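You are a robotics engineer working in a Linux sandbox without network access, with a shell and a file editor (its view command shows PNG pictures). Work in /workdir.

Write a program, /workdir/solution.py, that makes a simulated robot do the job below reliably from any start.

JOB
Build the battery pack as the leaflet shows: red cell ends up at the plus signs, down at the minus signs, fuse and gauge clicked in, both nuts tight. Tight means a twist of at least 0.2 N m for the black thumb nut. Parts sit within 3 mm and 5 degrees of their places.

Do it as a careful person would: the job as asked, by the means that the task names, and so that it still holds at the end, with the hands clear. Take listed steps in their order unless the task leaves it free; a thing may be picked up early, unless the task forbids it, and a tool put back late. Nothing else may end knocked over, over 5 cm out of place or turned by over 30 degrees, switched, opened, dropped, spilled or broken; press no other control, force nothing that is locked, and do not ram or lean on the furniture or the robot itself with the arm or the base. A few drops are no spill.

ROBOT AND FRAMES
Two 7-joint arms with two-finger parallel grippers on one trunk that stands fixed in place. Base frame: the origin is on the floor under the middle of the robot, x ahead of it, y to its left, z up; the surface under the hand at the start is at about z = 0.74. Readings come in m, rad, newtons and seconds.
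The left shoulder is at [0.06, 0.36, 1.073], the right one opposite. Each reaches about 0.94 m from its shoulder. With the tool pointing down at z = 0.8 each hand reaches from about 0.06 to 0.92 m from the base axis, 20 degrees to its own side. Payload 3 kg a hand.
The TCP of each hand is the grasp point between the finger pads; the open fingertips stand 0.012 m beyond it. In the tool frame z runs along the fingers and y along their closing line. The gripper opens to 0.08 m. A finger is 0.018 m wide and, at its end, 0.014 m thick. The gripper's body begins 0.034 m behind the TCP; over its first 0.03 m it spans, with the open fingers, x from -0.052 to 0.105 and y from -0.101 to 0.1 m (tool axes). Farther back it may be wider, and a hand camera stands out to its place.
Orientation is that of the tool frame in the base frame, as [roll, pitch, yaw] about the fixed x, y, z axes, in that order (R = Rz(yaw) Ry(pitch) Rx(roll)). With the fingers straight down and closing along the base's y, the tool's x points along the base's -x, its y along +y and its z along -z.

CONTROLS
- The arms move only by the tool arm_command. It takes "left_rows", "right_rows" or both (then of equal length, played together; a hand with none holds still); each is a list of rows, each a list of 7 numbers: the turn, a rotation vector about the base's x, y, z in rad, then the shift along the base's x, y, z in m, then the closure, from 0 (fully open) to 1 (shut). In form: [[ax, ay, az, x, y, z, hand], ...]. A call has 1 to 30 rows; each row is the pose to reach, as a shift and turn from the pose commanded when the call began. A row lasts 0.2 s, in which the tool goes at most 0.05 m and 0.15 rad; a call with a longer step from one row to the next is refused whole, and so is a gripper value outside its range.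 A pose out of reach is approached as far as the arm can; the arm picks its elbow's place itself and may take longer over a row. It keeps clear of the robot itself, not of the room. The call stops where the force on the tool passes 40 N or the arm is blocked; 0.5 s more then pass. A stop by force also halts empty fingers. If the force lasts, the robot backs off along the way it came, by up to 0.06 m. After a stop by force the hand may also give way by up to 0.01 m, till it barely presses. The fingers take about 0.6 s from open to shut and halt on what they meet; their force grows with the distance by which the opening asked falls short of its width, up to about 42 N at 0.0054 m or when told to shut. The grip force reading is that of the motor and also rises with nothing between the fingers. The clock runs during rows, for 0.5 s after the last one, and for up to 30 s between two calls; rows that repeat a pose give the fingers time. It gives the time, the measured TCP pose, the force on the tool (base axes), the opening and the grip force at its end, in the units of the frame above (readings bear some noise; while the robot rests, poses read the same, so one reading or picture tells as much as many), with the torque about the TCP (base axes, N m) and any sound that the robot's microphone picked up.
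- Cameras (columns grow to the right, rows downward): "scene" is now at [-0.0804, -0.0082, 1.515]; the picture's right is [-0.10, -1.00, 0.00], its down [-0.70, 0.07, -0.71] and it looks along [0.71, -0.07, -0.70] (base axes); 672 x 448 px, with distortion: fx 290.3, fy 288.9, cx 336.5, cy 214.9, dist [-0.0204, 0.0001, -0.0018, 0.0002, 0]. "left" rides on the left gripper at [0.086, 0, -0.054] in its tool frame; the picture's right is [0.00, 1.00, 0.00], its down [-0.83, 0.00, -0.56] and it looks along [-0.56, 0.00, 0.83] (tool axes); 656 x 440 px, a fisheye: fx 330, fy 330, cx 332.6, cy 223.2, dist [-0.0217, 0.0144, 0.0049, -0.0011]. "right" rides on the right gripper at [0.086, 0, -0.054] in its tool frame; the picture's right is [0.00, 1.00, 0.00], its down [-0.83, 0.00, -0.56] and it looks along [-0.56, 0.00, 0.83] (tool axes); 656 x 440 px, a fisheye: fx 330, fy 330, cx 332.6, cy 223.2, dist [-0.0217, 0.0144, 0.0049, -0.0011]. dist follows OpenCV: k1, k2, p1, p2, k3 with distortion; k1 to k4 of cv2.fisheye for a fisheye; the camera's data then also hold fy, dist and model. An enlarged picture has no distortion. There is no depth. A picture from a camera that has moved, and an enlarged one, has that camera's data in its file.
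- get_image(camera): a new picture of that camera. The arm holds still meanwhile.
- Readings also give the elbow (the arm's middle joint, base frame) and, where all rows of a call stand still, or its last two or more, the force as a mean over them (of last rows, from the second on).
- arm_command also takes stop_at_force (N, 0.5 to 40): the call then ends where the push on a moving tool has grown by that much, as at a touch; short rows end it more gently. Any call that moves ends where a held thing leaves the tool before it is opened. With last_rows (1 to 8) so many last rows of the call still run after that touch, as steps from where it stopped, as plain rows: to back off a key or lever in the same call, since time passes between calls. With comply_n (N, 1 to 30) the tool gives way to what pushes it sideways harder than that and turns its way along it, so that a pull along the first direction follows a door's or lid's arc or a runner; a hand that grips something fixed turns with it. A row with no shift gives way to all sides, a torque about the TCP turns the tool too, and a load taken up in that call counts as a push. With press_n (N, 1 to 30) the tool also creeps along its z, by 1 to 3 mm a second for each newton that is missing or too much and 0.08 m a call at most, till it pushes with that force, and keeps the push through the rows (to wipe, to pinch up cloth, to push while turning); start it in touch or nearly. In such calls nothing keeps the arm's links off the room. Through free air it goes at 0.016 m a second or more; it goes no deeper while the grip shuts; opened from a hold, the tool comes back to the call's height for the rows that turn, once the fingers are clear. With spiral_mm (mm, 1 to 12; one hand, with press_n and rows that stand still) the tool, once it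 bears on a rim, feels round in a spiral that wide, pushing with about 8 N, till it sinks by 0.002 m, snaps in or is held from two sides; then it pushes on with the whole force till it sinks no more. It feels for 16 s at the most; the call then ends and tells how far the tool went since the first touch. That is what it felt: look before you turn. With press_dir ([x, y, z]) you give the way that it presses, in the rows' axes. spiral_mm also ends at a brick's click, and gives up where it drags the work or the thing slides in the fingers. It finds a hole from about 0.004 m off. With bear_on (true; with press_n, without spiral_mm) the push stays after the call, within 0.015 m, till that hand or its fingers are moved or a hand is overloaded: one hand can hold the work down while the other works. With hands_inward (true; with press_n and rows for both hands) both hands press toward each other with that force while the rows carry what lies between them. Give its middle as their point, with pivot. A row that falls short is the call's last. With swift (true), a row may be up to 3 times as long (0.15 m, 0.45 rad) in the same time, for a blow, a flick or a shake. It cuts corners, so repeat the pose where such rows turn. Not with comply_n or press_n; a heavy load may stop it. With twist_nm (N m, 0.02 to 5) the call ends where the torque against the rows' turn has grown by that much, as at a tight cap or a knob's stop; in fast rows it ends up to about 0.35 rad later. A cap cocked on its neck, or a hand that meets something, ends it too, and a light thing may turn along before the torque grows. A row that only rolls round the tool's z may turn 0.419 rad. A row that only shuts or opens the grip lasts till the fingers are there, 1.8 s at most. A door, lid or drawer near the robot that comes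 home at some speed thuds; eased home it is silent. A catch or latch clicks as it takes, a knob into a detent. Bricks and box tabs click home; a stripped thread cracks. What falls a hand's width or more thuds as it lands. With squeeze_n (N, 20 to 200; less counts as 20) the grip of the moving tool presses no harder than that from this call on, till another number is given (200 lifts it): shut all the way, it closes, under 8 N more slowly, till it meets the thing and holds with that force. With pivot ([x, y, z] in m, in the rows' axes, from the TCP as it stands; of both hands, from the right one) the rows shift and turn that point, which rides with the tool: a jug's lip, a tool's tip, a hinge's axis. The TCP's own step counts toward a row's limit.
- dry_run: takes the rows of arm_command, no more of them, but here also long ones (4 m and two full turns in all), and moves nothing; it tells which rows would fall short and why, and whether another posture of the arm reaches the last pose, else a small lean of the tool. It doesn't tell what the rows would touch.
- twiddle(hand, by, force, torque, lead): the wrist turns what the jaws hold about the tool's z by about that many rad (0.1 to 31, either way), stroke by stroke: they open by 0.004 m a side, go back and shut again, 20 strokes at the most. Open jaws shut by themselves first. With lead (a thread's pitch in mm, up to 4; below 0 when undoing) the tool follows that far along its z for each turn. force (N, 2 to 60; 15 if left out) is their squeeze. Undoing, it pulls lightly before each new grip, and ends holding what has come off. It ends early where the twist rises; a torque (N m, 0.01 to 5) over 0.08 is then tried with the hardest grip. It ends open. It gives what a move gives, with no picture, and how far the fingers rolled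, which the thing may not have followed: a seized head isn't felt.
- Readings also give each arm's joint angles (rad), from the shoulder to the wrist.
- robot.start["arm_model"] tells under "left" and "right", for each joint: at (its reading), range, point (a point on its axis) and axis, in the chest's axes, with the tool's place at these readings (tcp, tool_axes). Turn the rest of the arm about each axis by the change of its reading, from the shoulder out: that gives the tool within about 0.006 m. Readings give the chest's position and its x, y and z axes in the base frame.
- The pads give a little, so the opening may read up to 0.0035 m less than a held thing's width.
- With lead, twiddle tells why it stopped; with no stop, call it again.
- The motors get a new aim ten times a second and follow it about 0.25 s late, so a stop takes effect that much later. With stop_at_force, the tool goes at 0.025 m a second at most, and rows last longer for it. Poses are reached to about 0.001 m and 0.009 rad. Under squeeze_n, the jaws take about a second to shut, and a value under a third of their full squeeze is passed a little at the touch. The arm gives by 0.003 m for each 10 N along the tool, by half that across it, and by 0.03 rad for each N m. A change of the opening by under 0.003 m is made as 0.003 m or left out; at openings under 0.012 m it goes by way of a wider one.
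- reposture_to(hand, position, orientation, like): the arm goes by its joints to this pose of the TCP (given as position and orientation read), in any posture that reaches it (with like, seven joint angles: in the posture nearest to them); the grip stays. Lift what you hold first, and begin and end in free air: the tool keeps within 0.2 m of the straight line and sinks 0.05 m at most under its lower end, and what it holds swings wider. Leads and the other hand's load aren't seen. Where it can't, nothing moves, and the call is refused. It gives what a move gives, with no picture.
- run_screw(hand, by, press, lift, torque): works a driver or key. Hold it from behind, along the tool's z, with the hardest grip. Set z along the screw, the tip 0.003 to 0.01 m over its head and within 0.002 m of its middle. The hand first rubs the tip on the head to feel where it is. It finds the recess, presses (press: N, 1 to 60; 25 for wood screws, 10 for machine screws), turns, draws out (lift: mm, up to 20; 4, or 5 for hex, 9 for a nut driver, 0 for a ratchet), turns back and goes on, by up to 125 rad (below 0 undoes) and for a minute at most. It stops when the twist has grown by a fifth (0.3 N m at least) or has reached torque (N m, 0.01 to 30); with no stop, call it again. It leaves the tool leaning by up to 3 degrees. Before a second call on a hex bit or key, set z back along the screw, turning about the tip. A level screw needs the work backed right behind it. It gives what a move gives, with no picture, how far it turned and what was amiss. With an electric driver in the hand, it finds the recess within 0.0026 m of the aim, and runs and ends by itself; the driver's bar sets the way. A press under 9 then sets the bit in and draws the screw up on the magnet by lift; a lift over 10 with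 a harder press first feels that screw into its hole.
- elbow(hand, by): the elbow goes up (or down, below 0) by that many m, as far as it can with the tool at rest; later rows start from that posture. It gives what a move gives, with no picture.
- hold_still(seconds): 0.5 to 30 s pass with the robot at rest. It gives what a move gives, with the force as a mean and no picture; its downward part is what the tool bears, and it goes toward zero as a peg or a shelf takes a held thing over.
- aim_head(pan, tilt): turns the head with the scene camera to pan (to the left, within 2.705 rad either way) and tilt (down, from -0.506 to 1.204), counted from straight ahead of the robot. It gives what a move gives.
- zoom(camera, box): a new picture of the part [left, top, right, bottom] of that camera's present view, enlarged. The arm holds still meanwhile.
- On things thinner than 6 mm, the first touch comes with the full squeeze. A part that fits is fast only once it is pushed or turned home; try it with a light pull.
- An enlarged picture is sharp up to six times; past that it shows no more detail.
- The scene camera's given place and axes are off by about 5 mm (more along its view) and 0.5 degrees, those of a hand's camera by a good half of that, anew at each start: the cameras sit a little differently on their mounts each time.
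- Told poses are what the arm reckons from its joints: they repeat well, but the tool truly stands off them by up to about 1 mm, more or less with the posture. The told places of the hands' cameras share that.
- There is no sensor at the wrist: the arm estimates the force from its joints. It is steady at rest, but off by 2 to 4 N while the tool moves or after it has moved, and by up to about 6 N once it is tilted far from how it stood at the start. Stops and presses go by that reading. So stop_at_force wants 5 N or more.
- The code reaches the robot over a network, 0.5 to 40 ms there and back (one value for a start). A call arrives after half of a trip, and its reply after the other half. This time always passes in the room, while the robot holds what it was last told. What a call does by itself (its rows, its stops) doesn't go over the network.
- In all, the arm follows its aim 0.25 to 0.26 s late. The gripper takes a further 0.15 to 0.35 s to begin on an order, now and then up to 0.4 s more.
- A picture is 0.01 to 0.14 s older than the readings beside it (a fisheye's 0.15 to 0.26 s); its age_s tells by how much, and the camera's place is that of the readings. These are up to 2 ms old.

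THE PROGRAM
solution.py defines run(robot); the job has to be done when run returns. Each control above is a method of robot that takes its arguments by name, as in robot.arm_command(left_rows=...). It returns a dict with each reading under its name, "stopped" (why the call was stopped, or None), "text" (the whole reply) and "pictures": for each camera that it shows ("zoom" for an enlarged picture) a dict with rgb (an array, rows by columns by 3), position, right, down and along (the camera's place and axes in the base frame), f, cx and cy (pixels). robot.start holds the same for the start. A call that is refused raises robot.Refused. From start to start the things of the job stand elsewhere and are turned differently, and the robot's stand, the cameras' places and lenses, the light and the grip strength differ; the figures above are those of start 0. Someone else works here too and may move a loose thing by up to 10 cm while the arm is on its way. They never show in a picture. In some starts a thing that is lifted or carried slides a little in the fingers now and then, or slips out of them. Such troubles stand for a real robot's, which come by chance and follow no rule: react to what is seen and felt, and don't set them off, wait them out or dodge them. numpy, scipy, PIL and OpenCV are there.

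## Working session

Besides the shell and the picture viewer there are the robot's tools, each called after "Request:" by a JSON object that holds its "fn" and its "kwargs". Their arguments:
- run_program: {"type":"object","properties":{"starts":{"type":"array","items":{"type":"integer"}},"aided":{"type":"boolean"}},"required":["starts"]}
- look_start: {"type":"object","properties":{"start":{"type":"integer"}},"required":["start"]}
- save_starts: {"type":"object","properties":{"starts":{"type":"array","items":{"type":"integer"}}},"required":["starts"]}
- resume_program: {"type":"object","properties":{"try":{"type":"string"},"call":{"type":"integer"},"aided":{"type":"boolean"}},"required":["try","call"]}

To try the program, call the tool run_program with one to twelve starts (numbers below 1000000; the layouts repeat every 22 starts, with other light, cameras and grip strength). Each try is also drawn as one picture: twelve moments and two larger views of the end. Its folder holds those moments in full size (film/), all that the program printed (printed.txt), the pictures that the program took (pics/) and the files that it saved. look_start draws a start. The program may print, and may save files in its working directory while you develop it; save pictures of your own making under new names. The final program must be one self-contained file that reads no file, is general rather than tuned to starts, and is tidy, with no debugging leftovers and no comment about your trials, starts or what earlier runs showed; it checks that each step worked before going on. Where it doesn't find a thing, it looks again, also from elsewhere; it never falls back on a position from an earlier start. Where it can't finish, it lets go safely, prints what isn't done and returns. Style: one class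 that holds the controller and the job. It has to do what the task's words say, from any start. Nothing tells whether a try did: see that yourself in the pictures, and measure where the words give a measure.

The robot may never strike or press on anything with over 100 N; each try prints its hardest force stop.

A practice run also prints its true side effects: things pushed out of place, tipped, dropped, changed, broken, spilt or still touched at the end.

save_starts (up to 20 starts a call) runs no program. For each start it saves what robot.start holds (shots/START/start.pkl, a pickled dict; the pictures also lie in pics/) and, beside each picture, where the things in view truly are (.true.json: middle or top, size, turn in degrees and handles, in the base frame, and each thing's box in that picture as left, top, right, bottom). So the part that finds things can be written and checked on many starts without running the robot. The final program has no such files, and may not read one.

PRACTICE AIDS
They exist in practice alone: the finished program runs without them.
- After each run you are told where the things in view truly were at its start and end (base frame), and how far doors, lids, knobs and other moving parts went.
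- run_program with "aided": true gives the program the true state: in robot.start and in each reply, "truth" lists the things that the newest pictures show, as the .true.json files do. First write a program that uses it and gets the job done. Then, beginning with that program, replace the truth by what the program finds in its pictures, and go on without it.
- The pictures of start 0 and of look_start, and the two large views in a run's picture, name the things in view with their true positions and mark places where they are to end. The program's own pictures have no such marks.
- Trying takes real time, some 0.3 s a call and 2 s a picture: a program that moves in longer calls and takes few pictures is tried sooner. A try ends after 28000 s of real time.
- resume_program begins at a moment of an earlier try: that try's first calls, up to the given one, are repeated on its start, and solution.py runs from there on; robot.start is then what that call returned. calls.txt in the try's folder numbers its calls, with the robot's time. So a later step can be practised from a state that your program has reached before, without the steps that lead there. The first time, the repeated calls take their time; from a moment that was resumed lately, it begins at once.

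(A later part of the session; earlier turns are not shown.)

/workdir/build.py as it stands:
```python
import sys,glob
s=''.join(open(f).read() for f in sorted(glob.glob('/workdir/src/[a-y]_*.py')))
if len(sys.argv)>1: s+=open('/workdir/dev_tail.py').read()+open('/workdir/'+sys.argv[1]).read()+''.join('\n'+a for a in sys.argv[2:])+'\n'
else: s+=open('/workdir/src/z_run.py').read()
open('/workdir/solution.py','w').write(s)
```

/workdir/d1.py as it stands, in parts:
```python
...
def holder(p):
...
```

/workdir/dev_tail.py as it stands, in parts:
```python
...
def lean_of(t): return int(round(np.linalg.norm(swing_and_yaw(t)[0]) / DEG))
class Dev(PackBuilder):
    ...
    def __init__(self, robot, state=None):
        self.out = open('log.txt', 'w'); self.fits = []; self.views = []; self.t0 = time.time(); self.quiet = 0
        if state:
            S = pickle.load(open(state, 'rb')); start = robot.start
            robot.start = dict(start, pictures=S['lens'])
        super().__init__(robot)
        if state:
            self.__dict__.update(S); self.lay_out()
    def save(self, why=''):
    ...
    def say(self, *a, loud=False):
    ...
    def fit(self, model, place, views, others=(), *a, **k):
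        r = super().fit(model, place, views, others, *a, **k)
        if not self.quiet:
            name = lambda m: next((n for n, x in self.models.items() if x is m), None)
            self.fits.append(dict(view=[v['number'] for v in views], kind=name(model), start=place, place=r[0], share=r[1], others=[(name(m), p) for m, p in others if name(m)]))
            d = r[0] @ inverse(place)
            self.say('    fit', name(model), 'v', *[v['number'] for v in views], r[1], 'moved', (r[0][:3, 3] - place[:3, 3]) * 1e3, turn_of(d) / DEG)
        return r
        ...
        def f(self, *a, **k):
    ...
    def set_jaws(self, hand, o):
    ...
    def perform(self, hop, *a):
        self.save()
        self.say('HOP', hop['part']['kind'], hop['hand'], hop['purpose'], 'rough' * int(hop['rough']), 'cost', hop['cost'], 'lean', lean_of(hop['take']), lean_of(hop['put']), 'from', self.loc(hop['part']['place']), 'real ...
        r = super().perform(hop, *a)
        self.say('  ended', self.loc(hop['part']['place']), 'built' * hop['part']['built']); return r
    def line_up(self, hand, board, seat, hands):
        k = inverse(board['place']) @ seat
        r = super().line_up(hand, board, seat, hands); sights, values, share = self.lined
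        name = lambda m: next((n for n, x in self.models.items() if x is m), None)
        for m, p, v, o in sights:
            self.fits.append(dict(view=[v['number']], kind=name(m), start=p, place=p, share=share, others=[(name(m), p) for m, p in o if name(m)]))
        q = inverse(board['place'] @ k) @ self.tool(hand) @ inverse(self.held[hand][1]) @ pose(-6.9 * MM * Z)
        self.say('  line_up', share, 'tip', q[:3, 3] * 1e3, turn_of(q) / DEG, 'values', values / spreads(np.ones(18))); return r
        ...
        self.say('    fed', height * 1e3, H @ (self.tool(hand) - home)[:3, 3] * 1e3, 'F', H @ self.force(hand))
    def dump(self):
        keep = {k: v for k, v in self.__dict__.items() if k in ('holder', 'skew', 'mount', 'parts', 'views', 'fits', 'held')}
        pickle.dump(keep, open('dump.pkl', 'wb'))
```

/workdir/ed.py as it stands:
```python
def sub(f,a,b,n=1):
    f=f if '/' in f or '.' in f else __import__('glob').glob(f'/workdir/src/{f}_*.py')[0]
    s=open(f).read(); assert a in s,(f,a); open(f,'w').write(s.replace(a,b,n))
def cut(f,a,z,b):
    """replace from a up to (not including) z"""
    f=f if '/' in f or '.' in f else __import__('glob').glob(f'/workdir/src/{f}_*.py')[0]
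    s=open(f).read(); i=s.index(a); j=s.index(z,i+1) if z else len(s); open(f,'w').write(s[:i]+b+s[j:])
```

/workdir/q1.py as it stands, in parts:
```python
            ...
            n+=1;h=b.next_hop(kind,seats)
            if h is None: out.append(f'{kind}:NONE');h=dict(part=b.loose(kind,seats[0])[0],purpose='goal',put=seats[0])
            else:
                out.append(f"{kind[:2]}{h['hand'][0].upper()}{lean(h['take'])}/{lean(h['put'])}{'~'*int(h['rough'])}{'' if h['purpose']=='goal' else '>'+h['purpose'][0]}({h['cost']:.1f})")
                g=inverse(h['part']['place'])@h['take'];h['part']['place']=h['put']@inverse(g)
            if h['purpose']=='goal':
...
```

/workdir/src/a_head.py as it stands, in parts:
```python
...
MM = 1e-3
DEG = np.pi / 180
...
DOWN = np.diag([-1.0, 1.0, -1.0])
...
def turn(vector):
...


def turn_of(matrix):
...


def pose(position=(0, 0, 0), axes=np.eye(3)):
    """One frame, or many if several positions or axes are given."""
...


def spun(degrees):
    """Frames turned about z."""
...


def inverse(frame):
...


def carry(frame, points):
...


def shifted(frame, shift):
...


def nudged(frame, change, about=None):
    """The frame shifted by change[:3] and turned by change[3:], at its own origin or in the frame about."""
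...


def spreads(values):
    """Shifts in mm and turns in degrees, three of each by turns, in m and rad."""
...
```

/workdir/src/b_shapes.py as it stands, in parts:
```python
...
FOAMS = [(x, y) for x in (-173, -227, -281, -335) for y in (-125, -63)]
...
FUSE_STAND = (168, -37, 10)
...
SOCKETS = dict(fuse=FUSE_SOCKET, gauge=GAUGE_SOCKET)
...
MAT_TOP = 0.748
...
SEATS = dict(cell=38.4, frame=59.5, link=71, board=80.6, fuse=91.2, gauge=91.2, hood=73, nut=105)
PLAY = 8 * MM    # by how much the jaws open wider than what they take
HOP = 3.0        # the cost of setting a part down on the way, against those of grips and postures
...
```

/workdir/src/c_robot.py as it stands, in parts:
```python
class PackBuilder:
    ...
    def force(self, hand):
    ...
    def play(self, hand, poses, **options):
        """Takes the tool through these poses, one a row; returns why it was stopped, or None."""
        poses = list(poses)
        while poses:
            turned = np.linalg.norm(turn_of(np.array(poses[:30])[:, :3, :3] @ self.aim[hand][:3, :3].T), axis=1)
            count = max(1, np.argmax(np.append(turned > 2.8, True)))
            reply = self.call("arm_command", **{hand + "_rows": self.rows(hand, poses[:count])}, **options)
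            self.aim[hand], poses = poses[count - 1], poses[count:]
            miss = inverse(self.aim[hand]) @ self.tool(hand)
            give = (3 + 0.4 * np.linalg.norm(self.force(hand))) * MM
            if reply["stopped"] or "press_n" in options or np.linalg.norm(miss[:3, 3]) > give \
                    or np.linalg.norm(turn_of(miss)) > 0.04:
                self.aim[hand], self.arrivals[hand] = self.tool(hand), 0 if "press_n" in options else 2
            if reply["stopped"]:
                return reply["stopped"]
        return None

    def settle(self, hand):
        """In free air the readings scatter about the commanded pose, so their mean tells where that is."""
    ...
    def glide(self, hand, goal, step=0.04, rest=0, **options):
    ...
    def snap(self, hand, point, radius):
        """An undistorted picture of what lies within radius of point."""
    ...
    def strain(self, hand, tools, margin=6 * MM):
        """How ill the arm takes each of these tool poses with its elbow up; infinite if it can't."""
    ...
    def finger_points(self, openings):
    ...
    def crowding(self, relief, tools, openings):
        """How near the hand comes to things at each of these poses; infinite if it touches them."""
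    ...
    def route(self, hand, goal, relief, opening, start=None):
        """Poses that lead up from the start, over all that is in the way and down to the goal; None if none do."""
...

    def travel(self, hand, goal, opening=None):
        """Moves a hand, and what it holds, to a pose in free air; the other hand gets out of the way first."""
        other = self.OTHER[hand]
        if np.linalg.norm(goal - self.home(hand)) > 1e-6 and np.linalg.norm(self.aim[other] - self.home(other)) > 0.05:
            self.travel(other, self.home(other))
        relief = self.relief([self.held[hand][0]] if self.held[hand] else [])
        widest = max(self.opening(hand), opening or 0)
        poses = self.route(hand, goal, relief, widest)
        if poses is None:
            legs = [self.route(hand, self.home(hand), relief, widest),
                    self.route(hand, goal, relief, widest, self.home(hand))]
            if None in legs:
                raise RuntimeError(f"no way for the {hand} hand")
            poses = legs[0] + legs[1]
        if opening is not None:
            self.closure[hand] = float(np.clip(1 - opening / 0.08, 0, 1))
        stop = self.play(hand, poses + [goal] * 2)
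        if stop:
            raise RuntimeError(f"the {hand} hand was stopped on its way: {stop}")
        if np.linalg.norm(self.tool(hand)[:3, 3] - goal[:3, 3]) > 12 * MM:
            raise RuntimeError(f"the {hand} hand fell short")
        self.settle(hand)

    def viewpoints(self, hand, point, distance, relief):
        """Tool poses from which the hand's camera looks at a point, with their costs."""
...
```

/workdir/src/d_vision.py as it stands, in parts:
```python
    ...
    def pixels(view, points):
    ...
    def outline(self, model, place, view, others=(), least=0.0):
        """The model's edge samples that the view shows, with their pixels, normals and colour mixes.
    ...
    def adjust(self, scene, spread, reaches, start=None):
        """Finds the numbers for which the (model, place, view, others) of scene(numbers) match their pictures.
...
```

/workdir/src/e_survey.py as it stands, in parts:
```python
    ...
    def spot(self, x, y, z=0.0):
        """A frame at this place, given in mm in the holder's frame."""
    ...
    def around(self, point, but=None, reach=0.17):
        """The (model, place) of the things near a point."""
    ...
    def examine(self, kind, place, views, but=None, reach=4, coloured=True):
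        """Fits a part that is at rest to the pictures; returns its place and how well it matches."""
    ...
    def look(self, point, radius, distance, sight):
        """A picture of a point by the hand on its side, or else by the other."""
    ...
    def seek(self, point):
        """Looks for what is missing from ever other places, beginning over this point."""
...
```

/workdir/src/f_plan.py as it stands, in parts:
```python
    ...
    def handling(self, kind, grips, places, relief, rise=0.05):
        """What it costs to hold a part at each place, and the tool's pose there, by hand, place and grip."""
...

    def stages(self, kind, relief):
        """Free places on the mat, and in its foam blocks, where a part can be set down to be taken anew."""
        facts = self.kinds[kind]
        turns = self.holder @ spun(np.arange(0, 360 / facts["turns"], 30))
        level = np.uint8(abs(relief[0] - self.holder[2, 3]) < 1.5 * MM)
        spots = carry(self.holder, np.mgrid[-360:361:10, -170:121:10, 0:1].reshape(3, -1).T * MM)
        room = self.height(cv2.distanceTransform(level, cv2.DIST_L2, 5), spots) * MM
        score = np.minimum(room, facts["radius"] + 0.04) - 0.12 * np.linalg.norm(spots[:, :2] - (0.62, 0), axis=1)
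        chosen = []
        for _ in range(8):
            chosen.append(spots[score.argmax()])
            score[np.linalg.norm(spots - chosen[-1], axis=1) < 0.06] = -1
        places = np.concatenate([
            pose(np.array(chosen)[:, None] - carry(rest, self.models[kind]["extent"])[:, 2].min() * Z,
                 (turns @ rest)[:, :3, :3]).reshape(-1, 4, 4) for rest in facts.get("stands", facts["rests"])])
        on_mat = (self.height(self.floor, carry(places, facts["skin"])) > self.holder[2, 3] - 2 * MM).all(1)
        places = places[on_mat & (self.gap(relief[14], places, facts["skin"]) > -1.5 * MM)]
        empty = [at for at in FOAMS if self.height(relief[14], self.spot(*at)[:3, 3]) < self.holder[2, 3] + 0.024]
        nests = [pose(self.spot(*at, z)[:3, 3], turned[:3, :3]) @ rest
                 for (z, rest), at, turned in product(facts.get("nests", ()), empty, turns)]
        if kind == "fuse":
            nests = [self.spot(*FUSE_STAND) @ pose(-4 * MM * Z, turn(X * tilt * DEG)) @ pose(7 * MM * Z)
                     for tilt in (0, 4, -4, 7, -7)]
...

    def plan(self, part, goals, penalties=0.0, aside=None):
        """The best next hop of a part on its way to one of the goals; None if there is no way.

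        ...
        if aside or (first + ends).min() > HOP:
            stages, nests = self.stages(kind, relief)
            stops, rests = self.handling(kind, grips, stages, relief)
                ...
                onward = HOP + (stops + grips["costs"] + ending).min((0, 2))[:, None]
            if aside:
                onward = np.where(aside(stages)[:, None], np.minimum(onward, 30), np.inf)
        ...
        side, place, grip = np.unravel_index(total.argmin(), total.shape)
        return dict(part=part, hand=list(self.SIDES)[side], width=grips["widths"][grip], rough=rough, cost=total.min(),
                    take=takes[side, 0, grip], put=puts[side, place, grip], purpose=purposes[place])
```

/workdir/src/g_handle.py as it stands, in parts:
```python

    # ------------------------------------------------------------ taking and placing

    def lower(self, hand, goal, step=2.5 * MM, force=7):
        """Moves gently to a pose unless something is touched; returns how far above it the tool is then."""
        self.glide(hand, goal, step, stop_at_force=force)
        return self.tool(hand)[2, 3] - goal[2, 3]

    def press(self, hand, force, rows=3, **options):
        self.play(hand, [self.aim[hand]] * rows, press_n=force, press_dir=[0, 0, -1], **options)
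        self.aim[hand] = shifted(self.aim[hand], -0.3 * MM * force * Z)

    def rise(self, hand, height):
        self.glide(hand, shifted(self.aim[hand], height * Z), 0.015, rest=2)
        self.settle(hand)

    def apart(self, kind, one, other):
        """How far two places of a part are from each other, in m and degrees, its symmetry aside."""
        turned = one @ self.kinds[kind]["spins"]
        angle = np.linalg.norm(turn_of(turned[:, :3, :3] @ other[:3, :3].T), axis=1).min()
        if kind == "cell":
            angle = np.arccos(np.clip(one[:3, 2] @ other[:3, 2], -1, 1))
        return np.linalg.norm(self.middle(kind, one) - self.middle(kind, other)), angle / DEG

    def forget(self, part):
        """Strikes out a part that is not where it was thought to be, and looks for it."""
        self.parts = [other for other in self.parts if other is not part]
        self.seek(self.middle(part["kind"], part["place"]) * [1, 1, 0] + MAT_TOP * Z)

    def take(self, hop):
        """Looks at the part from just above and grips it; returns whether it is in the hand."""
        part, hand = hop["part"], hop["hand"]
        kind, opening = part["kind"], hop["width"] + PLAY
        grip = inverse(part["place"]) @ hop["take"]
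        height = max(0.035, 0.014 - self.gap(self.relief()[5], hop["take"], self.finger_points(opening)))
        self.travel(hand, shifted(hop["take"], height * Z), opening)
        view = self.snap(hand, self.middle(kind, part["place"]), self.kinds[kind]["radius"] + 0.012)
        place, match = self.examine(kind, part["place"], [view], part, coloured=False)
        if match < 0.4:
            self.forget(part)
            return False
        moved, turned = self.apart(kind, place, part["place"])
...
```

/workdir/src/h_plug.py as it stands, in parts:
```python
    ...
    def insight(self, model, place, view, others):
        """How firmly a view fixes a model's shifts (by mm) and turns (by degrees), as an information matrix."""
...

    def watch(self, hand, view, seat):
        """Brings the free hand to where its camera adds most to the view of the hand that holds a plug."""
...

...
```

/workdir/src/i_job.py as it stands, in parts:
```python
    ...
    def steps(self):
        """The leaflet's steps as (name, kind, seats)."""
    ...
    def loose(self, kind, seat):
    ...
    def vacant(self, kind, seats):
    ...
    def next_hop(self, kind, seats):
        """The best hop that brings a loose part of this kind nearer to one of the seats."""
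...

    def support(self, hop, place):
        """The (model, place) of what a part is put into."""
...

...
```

View /workdir/runs/009_start10/film.png

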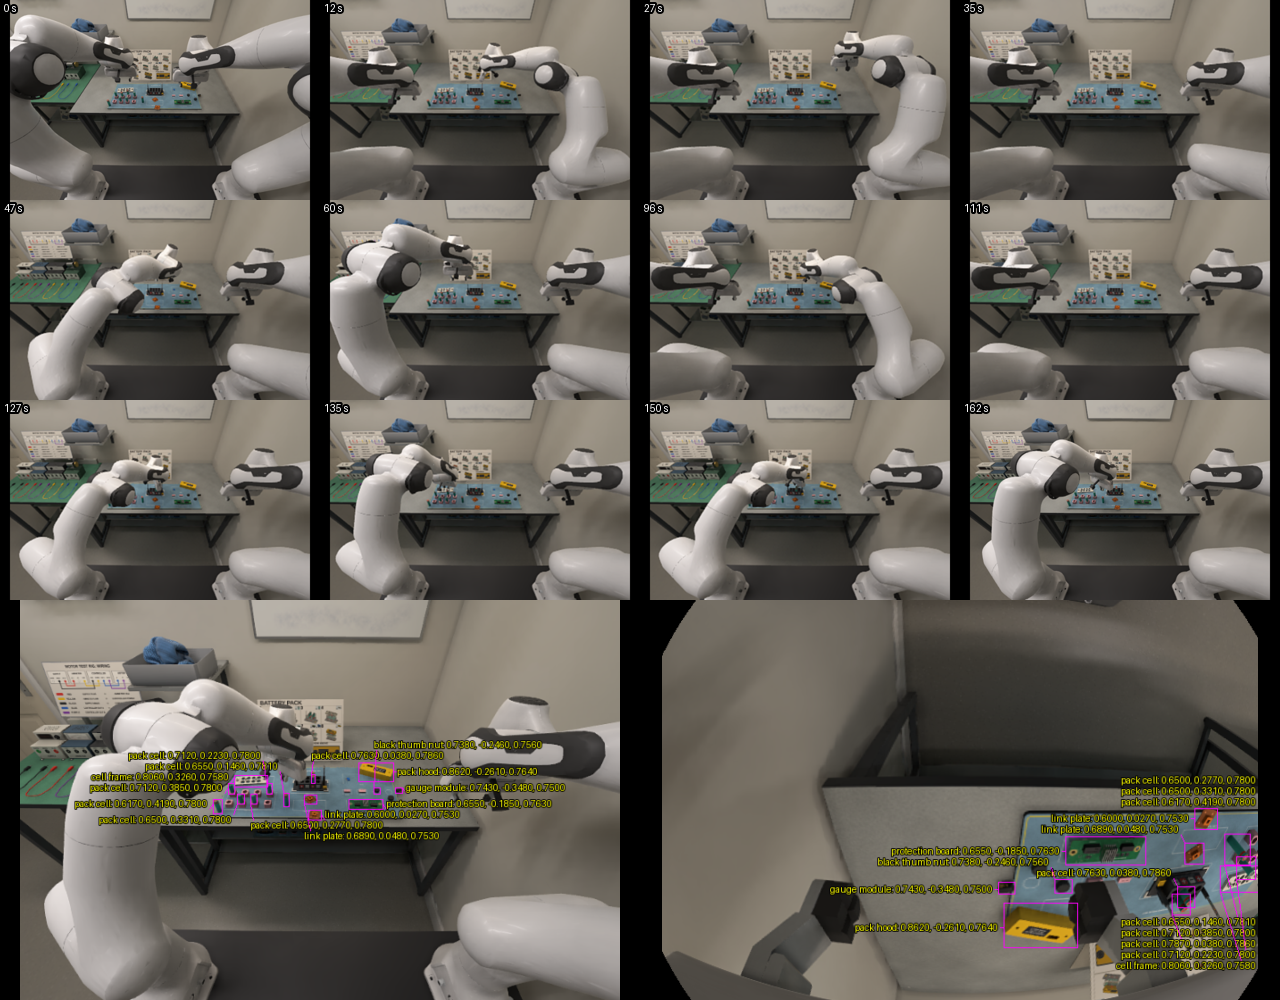

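```bash
cd /workdir && export OMP_NUM_THREADS=1 && python - <<'EOF'
from ed import *
sub('c','''            if reply["stopped"]:
                return reply["stopped"]
''','''            if reply["stopped"] and self.held[hand] and "left the tool" in reply["stopped"]:
                raise RuntimeError(f"the {self.held[hand][0]['kind']} slipped out of the fingers")
            if reply["stopped"]:
                return reply["stopped"]
''')
cut('f','    def stages(','    def plan(','''    def clearings(self, kind, rests, relief):
        """Free places on the mat where a part can be set down, resting in one of these ways."""
        facts = self.kinds[kind]
        turns = self.holder @ spun(np.arange(0, 360 / facts["turns"], 30))
        level = np.uint8(abs(relief[0] - self.holder[2, 3]) < 1.5 * MM)
        spots = carry(self.holder, np.mgrid[-360:361:10, -170:121:10, 0:1].reshape(3, -1).T * MM)
        room = self.height(cv2.distanceTransform(level, cv2.DIST_L2, 5), spots) * MM
        score = np.minimum(room, facts["radius"] + 0.04) - 0.12 * np.linalg.norm(spots[:, :2] - (0.62, 0), axis=1)
        chosen = []
        for _ in range(8):
            chosen.append(spots[score.argmax()])
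            score[np.linalg.norm(spots - chosen[-1], axis=1) < 0.06] = -1
        places = np.concatenate([
            pose(np.array(chosen)[:, None] - carry(rest, self.models[kind]["extent"])[:, 2].min() * Z,
                 (turns @ rest)[:, :3, :3]).reshape(-1, 4, 4) for rest in rests])
        on_mat = (self.height(self.floor, carry(places, facts["skin"])) > self.holder[2, 3] - 2 * MM).all(1)
        return places[on_mat & (self.gap(relief[14], places, facts["skin"]) > -1.5 * MM)]

    def nests(self, kind, relief):
        """Places in the foam blocks or the fuse's stand where a part stays upright, each with a cost."""
        if kind == "fuse":
            return [(self.spot(*FUSE_STAND) @ pose(-4 * MM * Z, turn(X * tilt * DEG)) @ pose(7 * MM * Z), abs(tilt) / 4)
                    for tilt in (0, 3, -3, 6, -6)]
        facts = self.kinds[kind]
        empty = [at for at in FOAMS if self.height(relief[14], self.spot(*at)[:3, 3]) < self.holder[2, 3] + 0.024]
        return [(self.spot(*at, z) @ turned @ rest, 0) for (z, rest), at, turned
                in product(facts.get("nests", ()), empty, spun(np.arange(0, 360 / facts["turns"], 30)))]

''')
cut('f','            stages, nests = self.stages','            if aside:','''            clearings = self.clearings(kind, facts.get("stands", facts["rests"]), relief)
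            stages, prices = map(np.array, zip(*[(place, 0) for place in clearings] + self.nests(kind, relief)))
            nests = np.arange(len(stages)) >= len(clearings)
            stops, rests = self.handling(kind, grips, stages, relief)
            onward = np.full((len(stages), 1), np.inf)
            for _ in range(3):
                ending = np.concatenate([ends, stops + onward], 1).min(1, keepdims=True)
                onward = (HOP + prices + (stops + grips["costs"] + ending).min((0, 2)))[:, None]
''')
sub('f','''        return dict(part=part, hand=list(self.SIDES)[side], width=grips["widths"][grip], rough=rough, cost=total.min(),
                    take=takes[side, 0, grip], put=puts[side, place, grip], purpose=purposes[place])''','''        take, put = takes[side, 0, grip], puts[side, place, grip]
        return dict(part=part, hand=list(self.SIDES)[side], width=grips["widths"][grip], rough=rough, cost=total.min(),
                    take=take, place=put @ inverse(take) @ part["place"], purpose=purposes[place])
''')
open('src/g_handle.py','w').write('''
    # ------------------------------------------------------------ taking and placing

    def lower(self, hand, goal, step=2.5 * MM, force=7):
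        """Moves gently to a pose unless something is touched; returns how far above it the tool is then."""
        self.glide(hand, goal, step, stop_at_force=force)
        return self.tool(hand)[2, 3] - goal[2, 3]

    def press(self, hand, force, rows=3, **options):
        self.play(hand, [self.aim[hand]] * rows, press_n=force, press_dir=[0, 0, -1], **options)
        self.aim[hand] = shifted(self.aim[hand], -0.3 * MM * force * Z)

    def rise(self, hand, height):
        self.glide(hand, shifted(self.aim[hand], height * Z), 0.015, rest=2)
        self.settle(hand)

    def apart(self, kind, one, other):
        """How far two places of a part are from each other, in m and degrees, its symmetry aside."""
        turned = one @ self.kinds[kind]["spins"]
        angle = np.linalg.norm(turn_of(turned[:, :3, :3] @ other[:3, :3].T), axis=1).min()
        if kind in ("cell", "nut"):
            angle = np.arccos(np.clip(one[:3, 2] @ other[:3, 2], -1, 1))
        return np.linalg.norm(self.middle(kind, one) - self.middle(kind, other)), angle / DEG

    def forget(self, part):
        """Strikes out a part that is not where it was thought to be, and looks for it."""
        self.parts = [other for other in self.parts if other is not part]
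        self.seek(self.middle(part["kind"], part["place"]) * [1, 1, 0] + MAT_TOP * Z)

    def take(self, hop):
        """Looks at the part from just above and grips it; returns whether it is in the hand."""
        part, hand = hop["part"], hop["hand"]
        kind, opening = part["kind"], hop["width"] + PLAY
        grip = inverse(part["place"]) @ hop["take"]
        height = max(0.035, 0.014 - self.gap(self.relief()[5], hop["take"], self.finger_points(opening)))
        self.travel(hand, shifted(hop["take"], height * Z), opening)
        view = self.snap(hand, self.middle(kind, part["place"]), self.kinds[kind]["radius"] + 0.012)
        place, match = self.examine(kind, part["place"], [view], part, coloured=False)
        if match < 0.4:
            self.forget(part)
            return False
        moved, turned = self.apart(kind, place, part["place"])
        part["place"] = place
        if moved > 5 * MM or turned > 6:
            return False
        tool = place @ grip
        self.glide(hand, shifted(tool, height * Z))
        feel = 1.5 * MM * (kind == "fuse" and abs(place[2, 2]) < 0.5)
        self.lower(hand, shifted(tool, 4 * MM * Z), 4 * MM)
        short = self.lower(hand, shifted(tool, -feel * Z), MM, 5)
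        if short < 3.5 * MM + feel:
            if feel:
                self.glide(hand, shifted(self.tool(hand), 0.7 * MM * Z))
            offset = inverse(tool) @ self.tool(hand)
            self.set_jaws(hand, 0)
            least = max(2 * MM, hop["width"] * (0.4 if hop["rough"] else 1) - 4.5 * MM)
            if least < self.opening(hand) < hop["width"] + 2 * MM:
                self.held[hand] = (part, grip @ pose(offset[:3, 3] * [1, 0, 1], turn(turn_of(offset) * Y)))
                return True
            self.set_jaws(hand, opening)
        part["failed"].append(hop["take"])
        self.rise(hand, height)
        return False

    def check_grip(self, hand, view, rough):
        """Measures how the held part sits between the fingers."""
        part, grip = self.held[hand]
        model, tool = self.models[part["kind"]], view["tool"]
        others, expected = self.around(tool[:3, 3], part), tool @ inverse(grip)
        spread = (4, 2, 4, 10, 10, 15) if rough else (3, 1, 3, 1, 5, 1)
        best = (None, 0.0)
        for pitch, slide, aside in product((0, 12, -12, 25, -25), (0, -2, 2, 5, 10), (0, 2.5, -2.5)):
            if best[1] < (0.5 if pitch else 0.7) and not (pitch and aside):
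                guess = nudged(expected, spreads((aside, 0, slide, 0, pitch, 0)), tool)
                place, share = self.fit(model, guess, [view], others, spread, 3, tool)
                share -= 0.3 * np.linalg.norm(turn_of(inverse(place) @ expected))
                best = max(best, (place, share), key=lambda found: found[1])
        if best[1] < 0.3 or self.opening(hand) < 2 * MM:
            raise RuntimeError(f"the {part['kind']} is not held as it should be")
        self.held[hand] = (part, inverse(best[0]) @ tool)

    def hover(self, hand, place, aside=0.0, rough=False):
        """Takes the held part to just above all that stands round a place, and checks the grip there.

        Returns a picture of both, and the height."""
        part, grip = self.held[hand]
        facts, relief = self.kinds[part["kind"]], self.relief([part])
        height = max(0.0, -self.gap(relief[14], place, facts["skin"])) + 0.009
        over = shifted(place, height * Z - aside * self.holder[:3, 1])
        self.travel(hand, over @ grip)
        middle = (self.middle(part["kind"], over) + place[:3, 3]) / 2
        view = self.snap(hand, middle, facts["radius"] + 0.02 + height / 3)
        self.check_grip(hand, view, rough)
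        return view, height

    def drift(self, hand, view, support, near):
        """The small motion that takes a support (model, place) to where the picture shows it."""
        part, grip = self.held[hand]
        others = [item for item in self.around(near, part) if item[0] is not support[0]]
        others.append((self.models[part["kind"]], view["tool"] @ inverse(grip)))
        place, share = self.fit(*support, [view], others, (1.5, 1.5, 1, 0.2, 0.2, 0.4), 3, pose(near))
        return place @ inverse(support[1]) if share > 0.35 else pose()

    def touch(self, point, hands):
        """Sets the shut fingertips on a point from above; returns the hand and how far above the point they are."""
        yaw, pitch = (grid.ravel() for grid in np.meshgrid(np.arange(-180, 180, 15) * DEG, np.arange(-32, 33, 4) * DEG))
        tools = pose(axes=turn(np.outer(yaw, Z)) @ turn(np.outer(pitch, Y)) @ DOWN)
        tips = carry(tools, np.array([[-6.5, 0, 12], [6.5, 0, 12]]) * MM)
        tools = shifted(tools, point - np.where((abs(pitch) < 0.05)[:, None], tips.mean(1), tips[
            np.arange(len(tips)), tips[..., 2].argmin(1)]))
        cost = self.crowding(self.relief(), shifted(tools, 3 * MM * Z), np.zeros(len(tools))) + (pitch / 0.3) ** 2
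        costs = np.array([cost + self.strain(hand, tools) for hand in hands])
        side, best = np.unravel_index(costs.argmin(), costs.shape)
        if not np.isfinite(costs.min()):
            raise RuntimeError("no finger reaches there")
        self.travel(hands[side], shifted(tools[best], 0.02 * Z), 0.0)
        return hands[side], self.lower(hands[side], shifted(tools[best], -8 * MM * Z), 1.5 * MM, 5) - 8 * MM

    def let_go(self, hand, opening):
        part, grip = self.held[hand]
        part["place"], self.held[hand] = self.tool(hand) @ inverse(grip), None
        self.set_jaws(hand, opening)

    def set_down(self, hand, place, rough):
        """Lowers the held part until it touches the mat at a place."""
        view, height = self.hover(hand, place, rough=rough)
        tool = shifted(view["tool"], -height * Z) if rough else place @ self.held[hand][1]
        self.glide(hand, shifted(tool, height * Z), 0.02, rest=1)
        self.lower(hand, shifted(tool, -4 * MM * Z), 1.5 * MM, 5)

    def park(self, hand):
        """Sets the held part down on a free spot of the mat, as it hangs in the fingers, and lets go."""
        part, grip = self.held[hand]
        relief, hanging = self.relief([part]), inverse(self.holder) @ self.tool(hand) @ inverse(grip)
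        rests = spun(np.arange(0, 360, 360 / min(12, self.kinds[part["kind"]]["turns"]))) @ pose(axes=hanging[:3, :3])
        tools = self.clearings(part["kind"], rests, relief) @ grip
        tools = np.concatenate([shifted(tools, lift * MM * Z) for lift in (3, 8, 16)])
        cost = (self.strain(hand, shifted(tools, 0.04 * Z)) + self.strain(hand, tools) + 300 * tools[:, 2, 3]
                + self.crowding(relief, tools, np.full(len(tools), self.opening(hand) + PLAY)))
        if not np.isfinite(cost).any():
            raise RuntimeError(f"there is no room to set the {part['kind']} down")
        self.travel(hand, shifted(tools[cost.argmin()], 0.03 * Z))
        self.lower(hand, shifted(tools[cost.argmin()], -0.02 * Z), 2 * MM, 5)
        self.let_go(hand, self.opening(hand) + PLAY)

    def put(self, hand, place, support):
        """Lowers the held part to a place on or in its support (model, place), feeling for it if need be."""
        kind = self.held[hand][0]["kind"]
        for _ in range(4):
            view, height = self.hover(hand, place, 0.055 * (self.kinds[kind]["radius"] > 0.05))
            tool = self.drift(hand, view, support, place[:3, 3]) @ place @ self.held[hand][1]
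            self.glide(hand, shifted(tool, height * Z), 0.02, rest=1)
            self.settle(hand)
            for _ in range(3):
                if self.lower(hand, tool, 1.2 * MM if kind == "gauge" else 2.5 * MM) < 2 * MM:
                    return
                before = self.tool(hand)
                self.press(hand, 8, spiral_mm=3)
                if self.tool(hand)[2, 3] < tool[2, 3] + 2 * MM:
                    return
                if before[2, 3] - self.tool(hand)[2, 3] < 3 * MM:
                    break
                tool[:2, 3] = self.tool(hand)[:2, 3]
        raise RuntimeError(f"the {kind} does not go in")
''')
cut('h','    def watch(',None,'''    def watch(self, hand, base, seat):
        """Brings the free hand to where its camera adds most to the view of the hand that holds a plug."""
        other, (part, grip), view = self.OTHER[hand], self.held[hand], self.snap(hand, seat[:3, 3], 0.03)
        model, place, relief = self.models[part["kind"]], view["tool"] @ inverse(grip), self.relief([part])
        others = self.around(seat[:3, 3], part, 0.12)
        known = self.insight(model, place, view, others) + np.diag([1, 1, 1, 0.1, 0.1, 0.1])
        tips = np.array([[1, 0, 0, 0, -0.12, 0], [0, 1, 0, 0.12, 0, 0], [0, 0, 0, 0, 0, 0.12]])
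        options = []
        for distance in (0.2, 0.27, 0.35):
            tools, costs = self.viewpoints(other, seat[:3, 3], distance, relief)
            tools, costs = tools[np.isfinite(costs)], costs[np.isfinite(costs)]
            for tool, cost, gap in zip(tools, costs, self.distance(other, tools)):
                if gap > 0.05:
                    eye = dict(view, pose=self.eye(other, tool), f=2000, centre=np.zeros(2))
                    eye["centre"] = 328 - self.pixels(eye, seat[:3, 3])
                    doubt = np.linalg.inv(known + self.insight(model, place, eye, others))
                    slots = self.outline(self.models["socket"], seat, eye, others + [(model, place)])
                    options.append((0.15 * cost + 0.5 * np.log(np.trace(tips @ doubt @ tips.T)) - slots["seen"], tool))
        for _, tool in sorted(options, key=lambda option: option[0])[:20]:
            poses = self.route(other, tool, relief, 0.08)
            if poses and self.distance(other, np.array(poses)).min() > 0.04:
                self.closure[other] = 0.0
                self.play(other, poses + [tool] * 2)
                return True
        return False

    def line_up(self, hand, base, socket, hands):
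        """Measures the held plug and the thing it goes into with these hands' cameras.

        Returns the tool's pose at which the plug is home."""
        part, grip = self.held[hand]
        model, tool, about = self.models[part["kind"]], self.tool(hand), pose((base["place"] @ socket)[:3, 3])
        views = [self.snap(eye, about[:3, 3] + 6 * MM * Z, 0.028) for eye in hands]
        plug = tool @ inverse(grip)

        def scene(values):
            sights = []
            for view in views:
                error = nudged(pose(), values[12:] * (view["hand"] != hand), about)
                below = (self.models[base["kind"]], error @ nudged(base["place"], values[:6], about))
                above = (model, error @ nudged(plug, values[6:12]))
                fingers = [(screen, error @ where) for screen, where in views[0]["screens"]]
                sights += [(*below, view, [above, self.scenery[0]] + fingers), (*above, view, [below] + fingers)]
            return sights

        spread = spreads((1, 1, 1, 0.5, 0.5, 0.5, 1, 1, 1, 3, 3, 3, 1.5, 1.5, 1.5, 0.2, 0.2, 0.2))
        values, share = self.adjust(scene, spread, np.array([3, 2, 1.4, 1, 0.6, 0.4, 0.4]) * MM)
        if share > 0.4:
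            self.held[hand] = (part, inverse(nudged(plug, values[6:12])) @ tool)
            base["place"] = nudged(base["place"], values[:6], about)
        return base["place"] @ socket @ self.held[hand][1]

    def feed(self, hand, home, start, firmly):
        """Steps the tool straight down toward home; firmly, until the plug snaps in. Returns whether it is in.

        The board rocks if the push strays toward its front, so the arm's sideways give is made good at each step."""
        give = 0.15 * MM * (Z + home[:3, 2] * home[2, 2]) * [1, 1, 0]
        unloaded, trim = self.force(hand)[2], (self.aim[hand] - home)[:3, 3] * [1, 1, 0]
        for height in np.arange(start, -11 * MM if firmly else -0.5 * MM, -0.8 * MM):
            load, off = self.force(hand)[2] - unloaded, (self.tool(hand) - home)[:3, 3]
            if load > (26 if firmly else 4):
                break
            trim += 0.5 * (0.4 * MM * self.holder[:3, 1] * (firmly and off[2] < 6 * MM) - off) * [1, 1, 0]
            stop = self.play(hand, [shifted(home, trim + height * Z - give * max(0, load - 2))] * 2)
            if stop or self.now.get("heard"):
                break
        return "snap" in str(self.now.get("heard")) if firmly else self.tool(hand)[2, 3] < home[2, 3] + 1.5 * MM

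    def plug(self, hand, base, socket):
        """Puts the held plug into the board or the stand, at the place socket in that thing's frame."""
        kind, firmly = self.held[hand][0]["kind"], base["kind"] == "board"
        clear = (10 if firmly else 7) * MM
        self.hover(hand, base["place"] @ socket)
        self.glide(hand, shifted(self.line_up(hand, base, socket, [hand]), (clear + 2 * MM) * Z), 0.01, rest=2)
        hands = [hand] + [self.OTHER[hand]] * self.watch(hand, base, base["place"] @ socket)
        for _ in range(4):
            for _ in range(2):
                home = self.line_up(hand, base, socket, hands)
                self.glide(hand, shifted(home, clear * Z), 5 * MM, rest=2)
                self.settle(hand)
            if self.feed(hand, home, clear - 0.8 * MM, firmly):
                return
            self.glide(hand, shifted(home, clear * Z), 2 * MM, rest=2)
        raise RuntimeError(f"the {kind} does not go into the {base['kind']}")
''')
sub('h','def watch(self, hand, base, seat):','def watch(self, hand, seat):')
sub('h','self.watch(hand, base, base["place"] @ socket)','self.watch(hand, base["place"] @ socket)')
cut('i','    def support(',None,'''    def deliver(self, hop):
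        """Brings the held part to the hop's place, by the means that suit it."""
        hand, place, kind = hop["hand"], hop["place"], hop["part"]["kind"]
        if hop["purpose"] == "stage":
            self.set_down(hand, place, hop["rough"])
        elif hop["purpose"] == "nest" and kind == "fuse":
            stand = dict(kind="stand", place=self.spot(*FUSE_STAND))
            self.plug(hand, stand, inverse(stand["place"]) @ place)
        elif hop["purpose"] == "nest":
            self.put(hand, place, min(self.scenery, key=lambda item: np.linalg.norm((item[1] - place)[:2, 3])))
        elif kind in SOCKETS:
            board = next(part for part in self.parts if part["kind"] == "board")
            self.plug(hand, board, inverse(self.spot(0, 0, SEATS["board"])) @ place)
        else:
            frame = (self.models["frame"], self.spot(0, 0, SEATS["frame"]))
            self.put(hand, place, frame if kind == "link" else self.scenery[0])

    def resting(self, hop, seats):
        """Where a part should come to rest when it is let go at the end of a hop."""
        kind, place = hop["part"]["kind"], hop["place"]
        if hop["purpose"] == "goal":
            seat = min(seats, key=lambda seat: np.linalg.norm((seat - place)[:2, 3]))
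            return pose(seat[:3, 3], place[:3, :3])
        return self.spot(*FUSE_STAND) if hop["purpose"] == "nest" and kind == "fuse" else place

    def confirm(self, part, place, views, strict):
        """Whether the pictures show a part at this place; if so, its place is brought up to date."""
        kind = part["kind"]
        spread = (2, 2, 0.4 if len(views) == 1 else 2, 2, 2, 0.01 if kind == "cell" else 3)
        found, match = self.fit(self.models[kind], place, views, self.around(place[:3, 3], part), spread)
        moved, turned = self.apart(kind, found, place)
        if match > 0.4 and (not strict or moved < 2.5 * MM and turned < 4):
            part["place"] = found
        return part["place"] is found

    def review(self, hop, seats):
        """Looks at how the part has come to lie; it counts as built only if it is seen in its seat."""
        part, hand, strict = hop["part"], hop["hand"], hop["purpose"] == "goal"
        place = self.resting(hop, seats)
        middle, radius = self.middle(part["kind"], place), self.kinds[part["kind"]]["radius"] + 0.012
        there = np.linalg.norm((part["place"] - place)[:2, 3]) < 0.02
        if there and not self.confirm(part, place, [self.snap(hand, middle, radius)], strict):
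            views = [self.look(middle, radius, 0.2, (0.45, side, -1)) for side in (0.55, -0.55)]
            there = any(views) and self.confirm(part, place, list(filter(None, views)), strict)
        if there:
            part["built"] = strict
        else:
            self.forget(part)

    def perform(self, hop, seats=()):
        """Carries out a hop. After a mishap the part is set down, or looked for, and left for a new try."""
        hand, other = hop["hand"], self.OTHER[hop["hand"]]
        try:
            if not self.take(hop):
                return
            self.deliver(hop)
            self.let_go(hand, hop["width"] + PLAY)
        except RuntimeError as mishap:
            print(mishap)
            hop["part"]["failed"].append(hop["take"])
            if not self.held[hand]:
                return
            self.hold_on(hand)
        self.retire(other)
        self.rise(hand, 0.045)
        self.review(hop, seats)

    def hold_on(self, hand):
        """Empties a hand after a mishap: what it still holds is set down on the mat."""
        try:
            self.play(hand, [self.aim[hand]] * 4)
            if self.opening(hand) > 2 * MM:
                self.park(hand)
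        except RuntimeError:
            self.play(hand, [self.aim[hand]] * 4)
            if self.opening(hand) > 2 * MM:
                raise
        if self.held[hand]:
            self.let_go(hand, 0.03)

    def build(self, steps):
        for name, kind, seats in steps:
            for _ in range(8 * len(seats)):
                if self.vacant(kind, seats):
                    hop = self.next_hop(kind, self.vacant(kind, seats))
                    if hop is None:
                        raise RuntimeError(f"no way to fit the {name}")
                    self.perform(hop, seats)
''')
sub('c','''        other = self.OTHER[hand]
        if np.linalg.norm(goal - self.home(hand)) > 1e-6 and np.linalg.norm(self.aim[other] - self.home(other)) > 0.05:
            self.travel(other, self.home(other))
''','''        if np.linalg.norm(goal - self.home(hand)) > 1e-6:
            self.retire(self.OTHER[hand])
''')
sub('c','''    def travel(self''','''    def retire(self, hand):
        if np.linalg.norm(self.aim[hand] - self.home(hand)) > 0.05:
            self.travel(hand, self.home(hand))

    def travel(self''')
# dev tail
cut('dev_tail.py','    def line_up(','    def dump(','''    def adjust(self, scene, spread, *a, **k):
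        r = super().adjust(scene, spread, *a, **k)
        if len(spread) == 18: self.lined = scene(r[0]), r[0], r[1]
        return r
    def line_up(self, hand, base, k, hands):
        r = super().line_up(hand, base, k, hands); sights, values, share = self.lined
        name = lambda m: next((n for n, x in self.models.items() if x is m), None)
        for m, p, v, o in sights:
            self.fits.append(dict(view=[v['number']], kind=name(m), start=p, place=p, share=share, others=[(name(m), p) for m, p in o if name(m)]))
        q = inverse(base['place'] @ k) @ self.tool(hand) @ inverse(self.held[hand][1]) @ pose(-6.9 * MM * Z)
        self.say('  line_up', share, 'tip', q[:3, 3] * 1e3, turn_of(q) / DEG, 'values', values / spreads(np.ones(18))); return r
    feeding = None
    def feed(self, hand, home, *a):
        self.feeding = home; self.trace = []
        try: r = super().feed(hand, home, *a)
        finally: self.feeding = None; self.say('  fed', ' '.join(self.trace))
        self.say('  feed ->', r); return r
    def play(self, hand, poses, **k):
        r = super().play(hand, poses, **k)
        if self.feeding is not None:
            H = self.holder[:3, :3].T; o = H @ (self.tool(hand) - self.feeding)[:3, 3] * 1e3; f = H @ self.force(hand)
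            self.trace.append(f'{o[2]:.1f}:{f[2]:.0f}({o[1]:.1f},{f[1]:.0f})')
        return r
    def check_grip(self, hand, *a):
        g = self.held[hand][1]; n = len(self.fits); self.mute = 1
        try: super().check_grip(hand, *a)
        finally:
            self.mute = 0; d = inverse(self.held[hand][1]) @ inverse(inverse(g))
            self.say('  grip', self.held[hand][0]['kind'], 'v', a[0]['number'], 'best', max(f['share'] for f in self.fits[n:]), 'n', len(self.fits) - n, 'moved', (inverse(self.held[hand][1]) - inverse(g))[:3, 3] * 1e3, turn_of(d) / DEG)
    mute = 0
    def confirm(self, part, place, views, strict):
        r = super().confirm(part, place, views, strict); self.say('  confirm', r); return r
    def park(self, hand):
        self.say('PARK', loud=True); super().park(hand)
''')
sub('dev_tail.py',"            self.say('    fit'","            if not self.mute: self.say('    fit'")
sub('dev_tail.py',"lean_of(hop['put'])","lean_of(hop['place'] @ inverse(hop['part']['place']) @ hop['take'])")
sub('dev_tail.py',"        self.out = open('log.txt', 'w');","        global print\n        print = lambda *a, p=print: (self.out.write('PRINT ' + ' '.join(map(str, a)) + '\\n'), p(f'[{self.count}]', *a))\n        self.out = open('log.txt', 'w');")
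sub('q1.py',"h=dict(part=b.loose(kind,seats[0])[0],purpose='goal',put=seats[0])","h=dict(part=b.loose(kind,seats[0])[0],purpose='goal')")
sub('q1.py',"                out.append(f\"{kind[:2]}","                h['put']=h['place']@inverse(h['part']['place'])@h['take']\n                out.append(f\"{kind[:2]}")
sub('q1.py',"g=inverse(h['part']['place'])@h['take'];h['part']['place']=h['put']@inverse(g)","h['part']['place']=b.resting(h,seats)")
EOF
cat > t9.py <<'EOF'
def run(robot):
    b=Dev(robot,'/workdir/runs/020_start8/state276.pkl')
    try:
        part=b.held['left'][0];b.let_go('left',0.021);b.retire('right');b.rise('left',0.045)
        b.review(dict(part=part,hand='left',purpose='goal',place=b.steps()[6][2][0]),b.steps()[6][2])
        b.build(b.steps()[5:8])
    except Exception: traceback.print_exc()
    b.save('end');b.dump()
EOF
ls runs/020_start8/state*; python q1.py 8 0; python build.py t9.py
```

```text
runs/020_start8/state276.pkl
8 13 s frL7/7(0.0) liL0/0(0.0) liL0/0(0.0) boR4/0(0.3) fuR7/7~>s(9.8) fuL50/37>n(6.5) fuR0/0(0.0) gaR30/30>s(9.5) gaR45/45>n(4.7) gaR7/7(0.3) hoR0/0(0.0) nuR0/0(0.0) nuR22/22(1.1)
0 19 s frL14/14(0.1) liL30/30(1.6) liL28/28~>s(4.4) liR0/0(0.2) boR19/22(1.1) fuL46/38>n(7.3) fuR14/14(0.2) gaR45/45>n(5.0) gaL22/22(0.6) hoR7/7(0.8) nuR0/0(0.0) nuR14/14(0.1)
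```

Request:
{"fn": "resume_program", "kwargs": {"try": "020_start8", "call": 276}}

```text
start 8: the program ran to its end; ended at 1654 s after 582 calls; force stops 1, the hardest at 40 N; side effects: none; picture: runs/021_start8/film.png
truly, at the start (base frame, m): pack cell middle [0.488, 0.271, 0.78], turned 107.0 degrees; pack cell middle [0.55, 0.231, 0.78], turned -90.0 degrees; pack cell middle [0.55, 0.177, 0.78], turned -90.0 degrees; pack cell middle [0.566, 0.097, 0.78], turned 4.0 degrees; pack cell middle [0.612, 0.285, 0.78], turned -90.0 degrees; pack cell middle [0.612, 0.231, 0.78], turned -90.0 degrees; pack cell middle [0.637, 0.164, 0.78], turned 173.0 degrees; pack cell middle [0.612, 0.123, 0.78], turned -90.0 degrees; cell frame middle [0.708, 0.204, 0.758], turned -90.0 degrees; link plate middle [0.585, 0.033, 0.753], turned -42.0 degrees; link plate middle [0.756, 0.071, 0.753], turned -91.0 degrees; protection board middle [0.532, -0.405, 0.758], turned 68.0 degrees; pack hood middle [0.728, -0.285, 0.764], turned -90.0 degrees; pack fuse middle [0.65, -0.25, 0.751], turned 49.0 degrees; gauge module middle [0.702, -0.393, 0.754], turned 70.0 degrees; black thumb nut middle [0.627, -0.329, 0.756], turned 28.0 degrees
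truly, at the end (base frame, m): cell frame middle [0.675, -0.05, 0.818], turned 90.0 degrees; protection board middle [0.675, -0.05, 0.836], turned -90.0 degrees; pack hood middle [0.723, -0.21, 0.764], turned -120.0 degrees; pack fuse middle [0.593, -0.065, 0.751], turned 61.0 degrees; gauge module middle [0.664, -0.084, 0.842], turned -90.0 degrees; black thumb nut middle [0.627, -0.329, 0.756], turned 28.0 degrees; black thumb nut middle [0.727, -0.445, 0.749], turned -111.0 degrees; cell cradle middle [0.675, -0.05, 0.806], turned -90.0 degrees; pack kit board middle [0.65, -0.05, 0.755], turned -90.0 degrees; battery pack leaflet middle [0.958, -0.09, 0.873], turned -89.0 degrees
[292] FORGET fuse [197.9 -26.2   3.4] tilt 89.5 yaw 138.1
[298]   now fuse [184.2 -24.9   3.4] tilt 89.0 yaw 100.2 missing []
[383] the fuse does not go into the stand
[384] PARK
[389] FORGET fuse [-190.4    9.4    6.9] tilt 6.7 yaw 30.7
[395]   now fuse [-186.6    3.3    3. ] tilt 89.7 yaw 31.0 missing []
[482] the fuse does not go into the stand
[483] PARK
[488] FORGET fuse [-190.4    9.5    6.9] tilt 7.0 yaw 30.3
[494]   now fuse [-187.1    3.5    3. ] tilt 89.6 yaw -149.6 missing []
[579] the fuse does not go into the stand
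[580] PARK
[585] FORGET fuse [ 10.3 -89.9   6.6] tilt 9.7 yaw -29.6
[592]   now fuse [ 13.1 -83.5   3. ] tilt 89.0 yaw 150.5 missing []
[618] the hood does not go in
[619] PARK
[623] FORGET hood [159.8  50.3   1. ] tilt 0.8 yaw -30.2
[625]   now hood [159.6  49.7   0.4] tilt 0.2 yaw -30.0 missing []
[651] the hood does not go in
[652] PARK
[656] FORGET hood [160.2  49.8   1.1] tilt 0.2 yaw -30.2
[658]   now hood [160.6  49.6   0.3] tilt 0.1 yaw -30.0 missing []
[684] the hood does not go in
[685] PARK
[689] FORGET hood [159.4  49.8   0.7] tilt 0.8 yaw -30.4
[691]   now hood [158.1  48.8   0.4] tilt 0.2 yaw -30.0 missing []
[717] the hood does not go in
[718] PARK
[722] FORGET hood [160.2  50.2   1.2] tilt 0.5 yaw -29.6
[724]   now hood [159.8  50.    0.6] tilt 0.2 yaw -29.6 missing []
[750] the hood does not go in
[751] PARK
[755] FORGET hood [160.   49.3   1. ] tilt 0.6 yaw -29.8
[757]   now hood [159.6  49.3   0.6] tilt 0.2 yaw -30.3 missing []
[783] the hood does not go in
[784] PARK
[788] FORGET hood [160.2  50.1   0.9] tilt 0.3 yaw -29.5
[790]   now hood [160.1  50.    0.3] tilt 0.1 yaw -29.8 missing []
[818] the hood does not go in
[819] PARK
[823] FORGET hood [160.4  50.6   0.6] tilt 0.3 yaw -30.0
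[825]   now hood [160.   49.2   0.4] tilt 0.1 yaw -29.9 missing []
[851] the hood does not go in
[852] PARK
[856] FORGET hood [160.1  49.3   0.8] tilt 0.7 yaw -30.1
[858]   now hood [159.8  49.    0.3] tilt 0.2 yaw -30.1 missing []
```

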